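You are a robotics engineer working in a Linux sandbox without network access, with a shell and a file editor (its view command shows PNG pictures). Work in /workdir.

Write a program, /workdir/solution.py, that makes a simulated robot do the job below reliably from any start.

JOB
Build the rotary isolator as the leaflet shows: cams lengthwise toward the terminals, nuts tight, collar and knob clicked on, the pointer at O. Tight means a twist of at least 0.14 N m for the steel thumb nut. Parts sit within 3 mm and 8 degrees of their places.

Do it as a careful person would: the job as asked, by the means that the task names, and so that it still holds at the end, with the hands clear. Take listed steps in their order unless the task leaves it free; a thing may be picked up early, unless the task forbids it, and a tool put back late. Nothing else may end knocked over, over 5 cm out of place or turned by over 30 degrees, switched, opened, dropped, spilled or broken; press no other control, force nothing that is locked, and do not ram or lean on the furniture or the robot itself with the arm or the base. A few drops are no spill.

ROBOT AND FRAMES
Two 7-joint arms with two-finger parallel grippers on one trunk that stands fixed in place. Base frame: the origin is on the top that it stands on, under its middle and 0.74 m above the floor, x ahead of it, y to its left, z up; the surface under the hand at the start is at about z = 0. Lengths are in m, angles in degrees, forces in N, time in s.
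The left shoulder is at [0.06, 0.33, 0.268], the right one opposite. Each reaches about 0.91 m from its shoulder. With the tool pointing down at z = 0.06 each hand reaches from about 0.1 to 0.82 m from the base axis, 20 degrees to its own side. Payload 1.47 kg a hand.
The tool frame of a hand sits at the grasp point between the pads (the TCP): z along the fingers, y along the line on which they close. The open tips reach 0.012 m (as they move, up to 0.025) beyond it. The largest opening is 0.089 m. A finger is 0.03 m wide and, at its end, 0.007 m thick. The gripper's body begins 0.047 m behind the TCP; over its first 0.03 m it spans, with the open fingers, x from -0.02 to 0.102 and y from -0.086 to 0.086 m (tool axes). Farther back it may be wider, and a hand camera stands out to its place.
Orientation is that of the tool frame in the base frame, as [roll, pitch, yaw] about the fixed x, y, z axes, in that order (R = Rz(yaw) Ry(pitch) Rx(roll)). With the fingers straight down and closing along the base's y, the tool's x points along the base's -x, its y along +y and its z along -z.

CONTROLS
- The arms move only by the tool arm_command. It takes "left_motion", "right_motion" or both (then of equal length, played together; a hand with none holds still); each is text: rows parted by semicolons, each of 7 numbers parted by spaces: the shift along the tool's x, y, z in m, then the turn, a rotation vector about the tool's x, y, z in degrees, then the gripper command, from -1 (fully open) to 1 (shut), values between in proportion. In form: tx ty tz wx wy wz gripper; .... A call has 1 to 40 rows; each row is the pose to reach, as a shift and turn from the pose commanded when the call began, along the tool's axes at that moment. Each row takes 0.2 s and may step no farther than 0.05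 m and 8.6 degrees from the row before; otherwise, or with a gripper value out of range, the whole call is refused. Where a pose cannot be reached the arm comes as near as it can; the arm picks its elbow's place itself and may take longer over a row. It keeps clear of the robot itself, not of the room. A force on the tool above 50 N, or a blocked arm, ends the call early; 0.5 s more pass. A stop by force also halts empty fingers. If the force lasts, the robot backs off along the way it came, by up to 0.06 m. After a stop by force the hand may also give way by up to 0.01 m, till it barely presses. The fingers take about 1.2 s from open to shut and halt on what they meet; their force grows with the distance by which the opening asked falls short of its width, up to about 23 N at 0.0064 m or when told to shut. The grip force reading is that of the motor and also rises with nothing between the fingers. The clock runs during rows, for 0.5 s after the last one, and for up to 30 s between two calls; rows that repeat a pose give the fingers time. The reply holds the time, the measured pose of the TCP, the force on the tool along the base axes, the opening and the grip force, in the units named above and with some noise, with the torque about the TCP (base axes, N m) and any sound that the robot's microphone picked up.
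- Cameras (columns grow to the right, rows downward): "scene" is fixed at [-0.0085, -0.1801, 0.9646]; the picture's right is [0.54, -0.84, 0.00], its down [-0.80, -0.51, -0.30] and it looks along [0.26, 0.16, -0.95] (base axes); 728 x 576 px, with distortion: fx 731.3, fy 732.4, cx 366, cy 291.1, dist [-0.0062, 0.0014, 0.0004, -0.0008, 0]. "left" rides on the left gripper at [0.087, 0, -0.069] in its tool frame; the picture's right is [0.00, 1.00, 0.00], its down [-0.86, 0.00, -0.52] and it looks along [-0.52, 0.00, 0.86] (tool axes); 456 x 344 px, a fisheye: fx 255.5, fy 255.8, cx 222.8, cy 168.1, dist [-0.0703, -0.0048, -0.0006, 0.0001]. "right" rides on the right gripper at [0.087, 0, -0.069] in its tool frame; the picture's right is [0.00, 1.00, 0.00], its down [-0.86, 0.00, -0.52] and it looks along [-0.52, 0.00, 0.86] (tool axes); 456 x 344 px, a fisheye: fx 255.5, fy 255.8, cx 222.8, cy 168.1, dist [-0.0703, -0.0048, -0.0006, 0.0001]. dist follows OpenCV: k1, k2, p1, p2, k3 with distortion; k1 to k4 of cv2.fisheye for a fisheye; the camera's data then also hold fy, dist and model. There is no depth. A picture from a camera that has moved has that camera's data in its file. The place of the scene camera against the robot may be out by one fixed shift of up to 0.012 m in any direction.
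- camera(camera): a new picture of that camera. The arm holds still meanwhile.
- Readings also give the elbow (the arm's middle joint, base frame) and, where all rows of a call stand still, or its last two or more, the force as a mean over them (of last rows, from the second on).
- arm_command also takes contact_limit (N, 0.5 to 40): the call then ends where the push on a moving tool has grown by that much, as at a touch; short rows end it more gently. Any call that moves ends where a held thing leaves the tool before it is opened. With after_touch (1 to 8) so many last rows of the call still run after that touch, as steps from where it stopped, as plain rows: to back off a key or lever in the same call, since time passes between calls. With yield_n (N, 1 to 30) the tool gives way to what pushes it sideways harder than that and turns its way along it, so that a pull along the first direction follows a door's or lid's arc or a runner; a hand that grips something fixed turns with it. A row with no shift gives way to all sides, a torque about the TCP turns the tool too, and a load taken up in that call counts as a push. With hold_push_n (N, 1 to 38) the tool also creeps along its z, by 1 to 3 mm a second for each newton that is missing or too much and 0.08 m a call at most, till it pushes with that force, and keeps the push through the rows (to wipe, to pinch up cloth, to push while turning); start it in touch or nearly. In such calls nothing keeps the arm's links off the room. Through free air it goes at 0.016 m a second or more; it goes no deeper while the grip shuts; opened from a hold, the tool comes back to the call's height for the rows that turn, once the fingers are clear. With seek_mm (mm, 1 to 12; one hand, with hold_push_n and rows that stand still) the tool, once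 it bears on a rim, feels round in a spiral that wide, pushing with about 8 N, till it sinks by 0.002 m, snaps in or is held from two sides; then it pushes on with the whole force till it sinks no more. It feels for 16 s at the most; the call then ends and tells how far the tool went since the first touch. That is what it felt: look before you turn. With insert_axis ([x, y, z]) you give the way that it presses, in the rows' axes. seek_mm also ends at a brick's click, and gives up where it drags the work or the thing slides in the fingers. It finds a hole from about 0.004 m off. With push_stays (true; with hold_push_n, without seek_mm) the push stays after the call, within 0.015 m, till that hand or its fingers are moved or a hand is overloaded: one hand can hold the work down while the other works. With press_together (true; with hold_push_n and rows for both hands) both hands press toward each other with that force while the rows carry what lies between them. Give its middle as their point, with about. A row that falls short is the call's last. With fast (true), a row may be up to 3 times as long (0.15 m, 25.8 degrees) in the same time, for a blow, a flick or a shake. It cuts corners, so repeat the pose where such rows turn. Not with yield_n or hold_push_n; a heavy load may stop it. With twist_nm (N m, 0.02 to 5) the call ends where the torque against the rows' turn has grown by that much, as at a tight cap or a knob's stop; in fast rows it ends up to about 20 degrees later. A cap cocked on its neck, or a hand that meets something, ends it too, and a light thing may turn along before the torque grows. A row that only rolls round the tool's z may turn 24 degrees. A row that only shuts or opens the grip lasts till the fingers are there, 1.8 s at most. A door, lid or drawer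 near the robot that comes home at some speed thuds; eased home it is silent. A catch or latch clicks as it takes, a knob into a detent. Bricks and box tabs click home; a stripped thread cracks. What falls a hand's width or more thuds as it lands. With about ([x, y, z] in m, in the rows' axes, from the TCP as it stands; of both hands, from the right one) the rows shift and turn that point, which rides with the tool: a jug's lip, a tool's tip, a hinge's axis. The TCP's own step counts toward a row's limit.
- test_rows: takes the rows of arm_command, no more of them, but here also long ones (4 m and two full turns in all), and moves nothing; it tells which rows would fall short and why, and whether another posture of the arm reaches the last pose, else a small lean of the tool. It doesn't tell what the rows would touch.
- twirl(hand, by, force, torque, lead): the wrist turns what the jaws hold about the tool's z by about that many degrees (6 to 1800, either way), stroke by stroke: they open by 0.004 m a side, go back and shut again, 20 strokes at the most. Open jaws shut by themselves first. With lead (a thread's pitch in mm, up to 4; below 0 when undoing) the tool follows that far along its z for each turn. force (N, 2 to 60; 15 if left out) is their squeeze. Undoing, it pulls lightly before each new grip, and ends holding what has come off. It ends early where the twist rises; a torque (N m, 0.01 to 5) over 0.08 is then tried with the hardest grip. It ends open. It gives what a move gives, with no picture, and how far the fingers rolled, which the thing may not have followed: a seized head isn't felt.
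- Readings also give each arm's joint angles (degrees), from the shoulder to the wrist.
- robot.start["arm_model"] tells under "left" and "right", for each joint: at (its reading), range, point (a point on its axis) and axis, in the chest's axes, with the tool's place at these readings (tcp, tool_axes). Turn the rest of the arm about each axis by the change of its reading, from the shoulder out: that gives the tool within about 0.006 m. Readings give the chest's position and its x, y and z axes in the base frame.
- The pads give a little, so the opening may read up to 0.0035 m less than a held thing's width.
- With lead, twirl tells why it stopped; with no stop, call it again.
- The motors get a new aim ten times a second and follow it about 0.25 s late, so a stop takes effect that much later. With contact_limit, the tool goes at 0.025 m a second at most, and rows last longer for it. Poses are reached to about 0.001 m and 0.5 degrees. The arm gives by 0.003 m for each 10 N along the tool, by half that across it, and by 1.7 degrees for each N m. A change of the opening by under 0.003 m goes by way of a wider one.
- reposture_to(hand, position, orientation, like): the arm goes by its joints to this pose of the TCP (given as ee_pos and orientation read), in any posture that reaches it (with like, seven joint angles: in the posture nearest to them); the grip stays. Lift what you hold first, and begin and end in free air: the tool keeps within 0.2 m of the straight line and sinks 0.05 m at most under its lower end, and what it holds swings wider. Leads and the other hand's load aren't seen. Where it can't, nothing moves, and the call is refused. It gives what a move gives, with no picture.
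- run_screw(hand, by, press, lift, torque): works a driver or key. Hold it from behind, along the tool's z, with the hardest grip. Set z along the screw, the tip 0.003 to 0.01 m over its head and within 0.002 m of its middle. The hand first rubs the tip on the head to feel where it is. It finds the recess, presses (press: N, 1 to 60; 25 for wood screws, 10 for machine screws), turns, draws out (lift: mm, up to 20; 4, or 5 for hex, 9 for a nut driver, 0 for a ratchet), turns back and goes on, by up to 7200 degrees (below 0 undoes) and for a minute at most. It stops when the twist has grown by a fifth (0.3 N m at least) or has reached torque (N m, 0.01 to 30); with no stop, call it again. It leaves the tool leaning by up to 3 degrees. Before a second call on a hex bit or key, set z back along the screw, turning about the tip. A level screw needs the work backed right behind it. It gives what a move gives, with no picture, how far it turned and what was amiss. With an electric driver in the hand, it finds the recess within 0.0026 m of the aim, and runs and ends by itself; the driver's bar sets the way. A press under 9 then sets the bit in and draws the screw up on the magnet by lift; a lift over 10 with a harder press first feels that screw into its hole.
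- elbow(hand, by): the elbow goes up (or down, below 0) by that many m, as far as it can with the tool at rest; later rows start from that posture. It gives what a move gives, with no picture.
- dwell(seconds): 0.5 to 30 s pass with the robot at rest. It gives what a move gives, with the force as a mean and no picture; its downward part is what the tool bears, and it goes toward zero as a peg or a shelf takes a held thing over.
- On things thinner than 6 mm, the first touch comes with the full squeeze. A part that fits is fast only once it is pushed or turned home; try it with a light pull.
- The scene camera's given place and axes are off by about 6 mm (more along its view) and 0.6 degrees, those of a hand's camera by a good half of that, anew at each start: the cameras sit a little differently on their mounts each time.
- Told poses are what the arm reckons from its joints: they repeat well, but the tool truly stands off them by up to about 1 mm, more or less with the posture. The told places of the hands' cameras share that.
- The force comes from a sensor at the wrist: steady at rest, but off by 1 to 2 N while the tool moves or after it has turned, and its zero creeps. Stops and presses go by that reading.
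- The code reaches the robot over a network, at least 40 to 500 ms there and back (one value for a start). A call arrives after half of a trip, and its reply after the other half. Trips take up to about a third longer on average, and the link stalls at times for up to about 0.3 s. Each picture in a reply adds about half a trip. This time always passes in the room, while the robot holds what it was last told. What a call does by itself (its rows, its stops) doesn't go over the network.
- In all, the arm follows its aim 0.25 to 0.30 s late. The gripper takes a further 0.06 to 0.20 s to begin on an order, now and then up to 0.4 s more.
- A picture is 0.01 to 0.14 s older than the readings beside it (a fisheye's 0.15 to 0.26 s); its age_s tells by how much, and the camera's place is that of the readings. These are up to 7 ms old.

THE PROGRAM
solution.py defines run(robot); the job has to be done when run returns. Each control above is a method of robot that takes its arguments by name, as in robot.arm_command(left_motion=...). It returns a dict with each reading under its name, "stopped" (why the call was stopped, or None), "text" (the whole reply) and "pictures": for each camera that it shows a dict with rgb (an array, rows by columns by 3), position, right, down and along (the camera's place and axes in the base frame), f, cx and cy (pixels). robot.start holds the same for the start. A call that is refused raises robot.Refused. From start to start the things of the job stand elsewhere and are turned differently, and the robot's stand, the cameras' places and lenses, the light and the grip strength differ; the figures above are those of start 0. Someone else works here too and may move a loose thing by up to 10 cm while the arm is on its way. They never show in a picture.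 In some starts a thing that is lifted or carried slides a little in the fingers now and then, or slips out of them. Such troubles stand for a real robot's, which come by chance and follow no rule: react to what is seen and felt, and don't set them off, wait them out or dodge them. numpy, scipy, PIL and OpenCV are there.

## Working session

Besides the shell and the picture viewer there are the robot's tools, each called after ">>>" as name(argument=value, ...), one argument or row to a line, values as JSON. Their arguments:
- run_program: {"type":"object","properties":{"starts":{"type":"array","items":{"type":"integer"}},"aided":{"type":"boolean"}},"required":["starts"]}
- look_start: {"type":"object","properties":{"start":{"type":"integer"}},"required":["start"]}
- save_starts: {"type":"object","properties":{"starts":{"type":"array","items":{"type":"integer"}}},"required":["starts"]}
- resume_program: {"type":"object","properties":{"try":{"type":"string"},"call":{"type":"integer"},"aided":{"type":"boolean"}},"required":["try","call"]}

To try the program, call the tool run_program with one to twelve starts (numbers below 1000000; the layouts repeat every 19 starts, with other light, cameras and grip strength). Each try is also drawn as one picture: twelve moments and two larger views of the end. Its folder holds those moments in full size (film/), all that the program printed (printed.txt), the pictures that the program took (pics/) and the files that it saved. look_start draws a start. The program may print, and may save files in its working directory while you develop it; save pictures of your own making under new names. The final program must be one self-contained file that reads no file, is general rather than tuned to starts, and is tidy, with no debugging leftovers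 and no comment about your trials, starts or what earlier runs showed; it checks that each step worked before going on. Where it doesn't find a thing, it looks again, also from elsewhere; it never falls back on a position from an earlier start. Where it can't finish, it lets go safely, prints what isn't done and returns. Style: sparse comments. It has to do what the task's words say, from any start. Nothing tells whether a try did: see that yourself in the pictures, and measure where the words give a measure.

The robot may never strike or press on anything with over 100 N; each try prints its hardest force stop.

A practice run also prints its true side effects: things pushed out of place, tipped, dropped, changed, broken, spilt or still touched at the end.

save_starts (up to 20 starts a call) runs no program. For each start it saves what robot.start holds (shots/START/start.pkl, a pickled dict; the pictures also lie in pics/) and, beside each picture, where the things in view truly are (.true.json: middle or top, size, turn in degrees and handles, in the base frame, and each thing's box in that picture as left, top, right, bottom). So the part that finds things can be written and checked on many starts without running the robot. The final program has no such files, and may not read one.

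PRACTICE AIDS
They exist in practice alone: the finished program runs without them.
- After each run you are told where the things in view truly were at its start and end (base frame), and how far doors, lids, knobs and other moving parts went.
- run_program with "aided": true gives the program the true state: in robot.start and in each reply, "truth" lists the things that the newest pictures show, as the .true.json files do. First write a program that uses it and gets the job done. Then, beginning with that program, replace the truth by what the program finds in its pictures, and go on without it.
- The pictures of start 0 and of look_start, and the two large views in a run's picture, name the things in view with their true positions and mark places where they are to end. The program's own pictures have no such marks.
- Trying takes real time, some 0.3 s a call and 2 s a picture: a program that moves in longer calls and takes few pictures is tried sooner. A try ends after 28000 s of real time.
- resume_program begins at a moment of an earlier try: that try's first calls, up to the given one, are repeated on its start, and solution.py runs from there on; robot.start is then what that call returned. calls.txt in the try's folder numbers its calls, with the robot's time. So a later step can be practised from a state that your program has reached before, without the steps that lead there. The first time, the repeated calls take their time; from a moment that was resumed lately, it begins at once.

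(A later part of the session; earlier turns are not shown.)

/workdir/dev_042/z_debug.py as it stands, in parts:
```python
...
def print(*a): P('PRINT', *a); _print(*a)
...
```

>>> run_program(
  starts=[95],
  aided=false,
)

```text
start 95: the program ran to its end; ended at 764 s after 452 calls; force stops 0; side effects: none; picture: runs/044_start95/film.png
truly, at the start (base frame, m): square spindle middle [0.415, -0.095, 0.046], turned -90.0 degrees; brown contact wafer middle [0.369, 0.249, 0.007], turned -178.0 degrees; white cam middle [0.191, -0.058, 0.007], turned -138.0 degrees; black contact wafer middle [0.297, 0.155, 0.007], turned 25.0 degrees; white cam middle [0.29, -0.19, 0.007], turned 110.0 degrees; grey contact wafer middle [0.421, 0.067, 0.007], turned -77.0 degrees; white cam middle [0.293, -0.262, 0.007], turned 85.0 degrees; top plate middle [0.089, 0.215, 0.004], turned 91.0 degrees; brass bush middle [0.202, 0.083, 0.008], turned -123.0 degrees; steel thumb nut middle [0.301, -0.089, 0.007], turned -51.0 degrees; steel thumb nut middle [0.242, -0.085, 0.007], turned 40.0 degrees; orange collar middle [0.389, -0.184, 0.011], turned -107.0 degrees; red pointer knob middle [0.365, -0.298, 0.016], turned -79.0 degrees; red lead middle [0.342, -0.38, 0.003]; leaflet middle [0.58, -0.022, 0.133], turned -92.0 degrees; red plug middle [0.223, -0.356, 0.006], turned -90.0 degrees
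truly, at the end (base frame, m): square spindle middle [0.325, 0.02, 0.05], turned -90.0 degrees; brown contact wafer middle [0.325, 0.02, 0.027], turned 90.0 degrees; black contact wafer middle [0.325, 0.02, 0.041], turned -90.0 degrees; grey contact wafer middle [0.325, 0.02, 0.055], turned -90.0 degrees; top plate middle [0.325, 0.02, 0.066], turned 90.0 degrees; brass bush middle [0.325, 0.02, 0.07], turned -140.0 degrees; steel thumb nut middle [0.325, 0.058, 0.077], turned 98.0 degrees; steel thumb nut middle [0.325, -0.018, 0.077], turned 20.0 degrees; orange collar middle [0.325, 0.02, 0.081], turned -90.0 degrees; red pointer knob middle [0.325, 0.02, 0.097], turned -90.0 degrees; red plug middle [0.223, -0.404, 0.006], turned -90.0 degrees; yellow plug middle [0.223, -0.454, 0.006], turned -90.0 degrees; red plug middle [0.223, -0.356, 0.006], turned -90.0 degrees; red lead middle [0.342, -0.38, 0.003]; yellow plug middle [0.223, -0.502, 0.006], turned -90.0 degrees; yellow lead middle [0.342, -0.478, 0.003]
truly, parts that move: detent hub turns from 0 (shut) to 90 (open) degrees: 0 at the start, 0 to 0 on the way, 0 at the end
The isolator is built.
```

View /workdir/runs/044_start95/film.png

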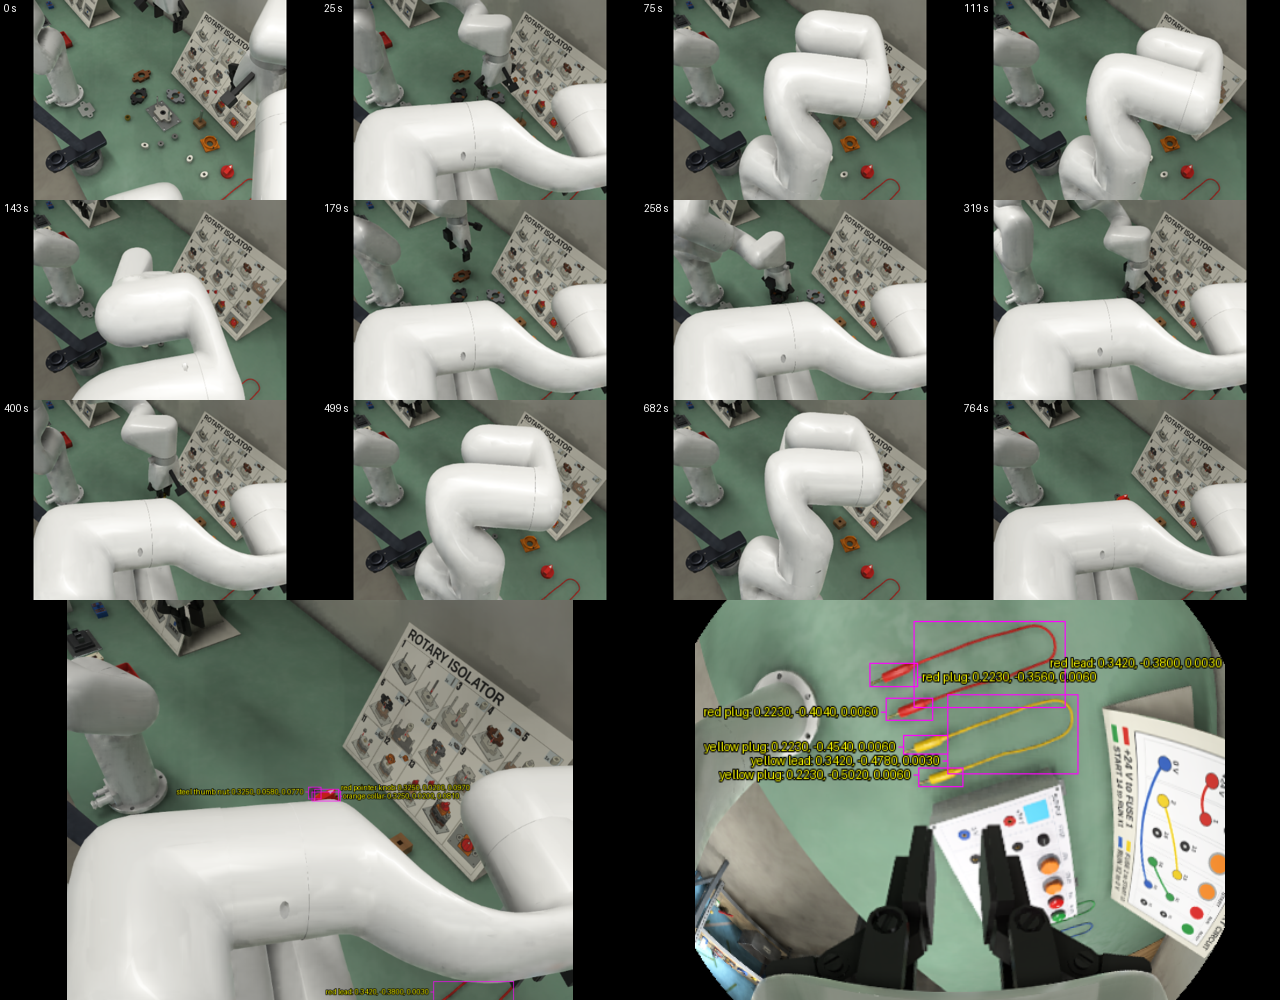

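```bash
cd /workdir; cat runs/044_start95/printed.txt; cmp solution.py runs/044_start95/solution.py && echo same; grep -n -i -E "twirl" runs/044_start95/calls.txt | tail; ls runs/044_start95 runs/044_start95/film
```

```text
The isolator is built.
same
330:330 552.0 s twirl
409:409 706.1 s twirl
runs/044_start95:
calls.txt
film
film.png
pics
printed.txt
solution.py

runs/044_start95/film:
00_0s.png
01_25s.png
02_75s.png
03_111s.png
04_143s.png
05_179s.png
06_258s.png
07_319s.png
08_400s.png
09_499s.png
10_682s.png
11_764s.png
```

```bash
cd /workdir/runs/044_start95; ls pics | grep png | wc -l; python3 - <<'E'
import glob,cv2,numpy as np,json
fs=sorted(f for f in glob.glob('pics/*.png') if 'scene' not in f)
print(len(fs))
idx=np.unique(np.r_[np.linspace(8,len(fs)-4,27).astype(int),len(fs)-3,len(fs)-2,len(fs)-1])
tiles=[]
for i in idx:
    im=cv2.imread(fs[i]); im=im[40:300,90:360].copy()
    cv2.putText(im,fs[i][5:-4],(3,14),0,0.5,(0,255,255),1); tiles.append(im)
while len(tiles)%6: tiles.append(np.zeros_like(tiles[0]))
cv2.imwrite('/tmp/m95.png',np.vstack([np.hstack(tiles[i:i+6]) for i in range(0,len(tiles),6)]))
E
```

```text
91
90
```

View /tmp/m95.png

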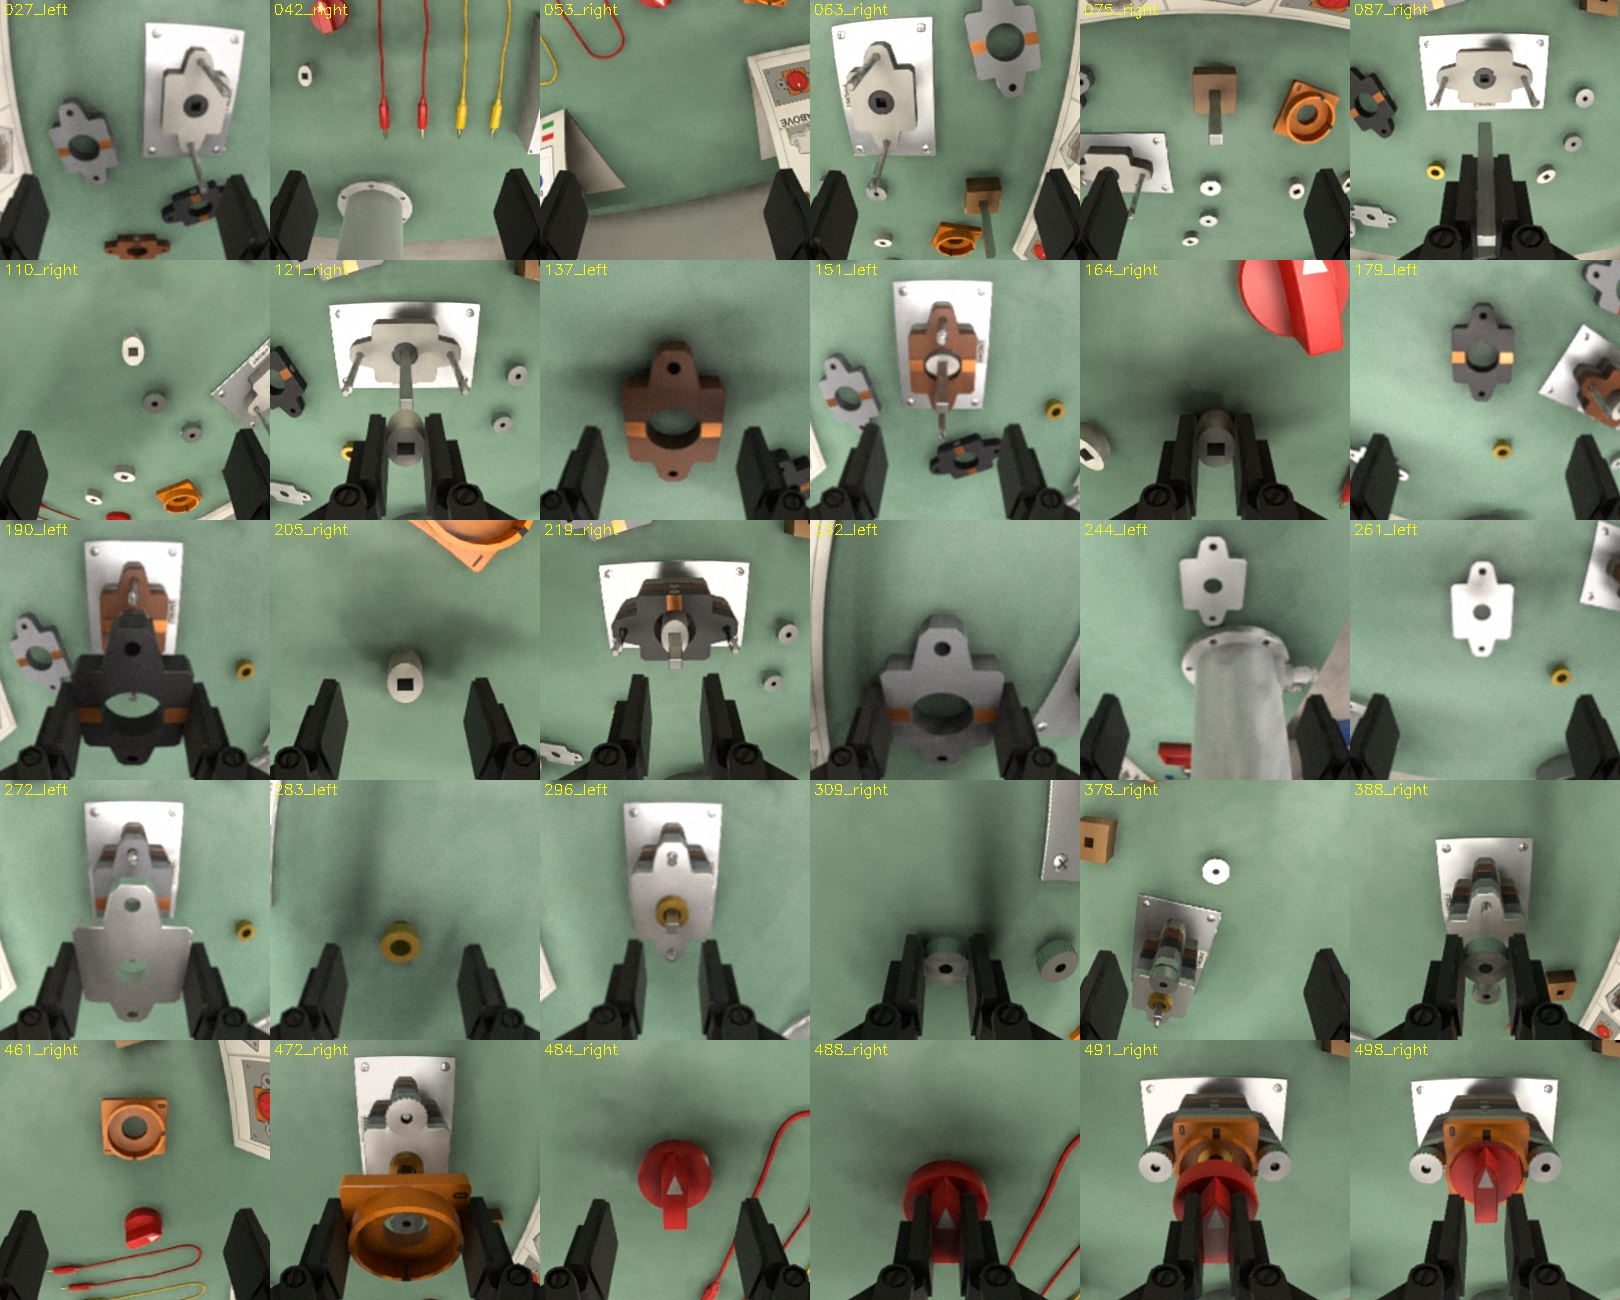

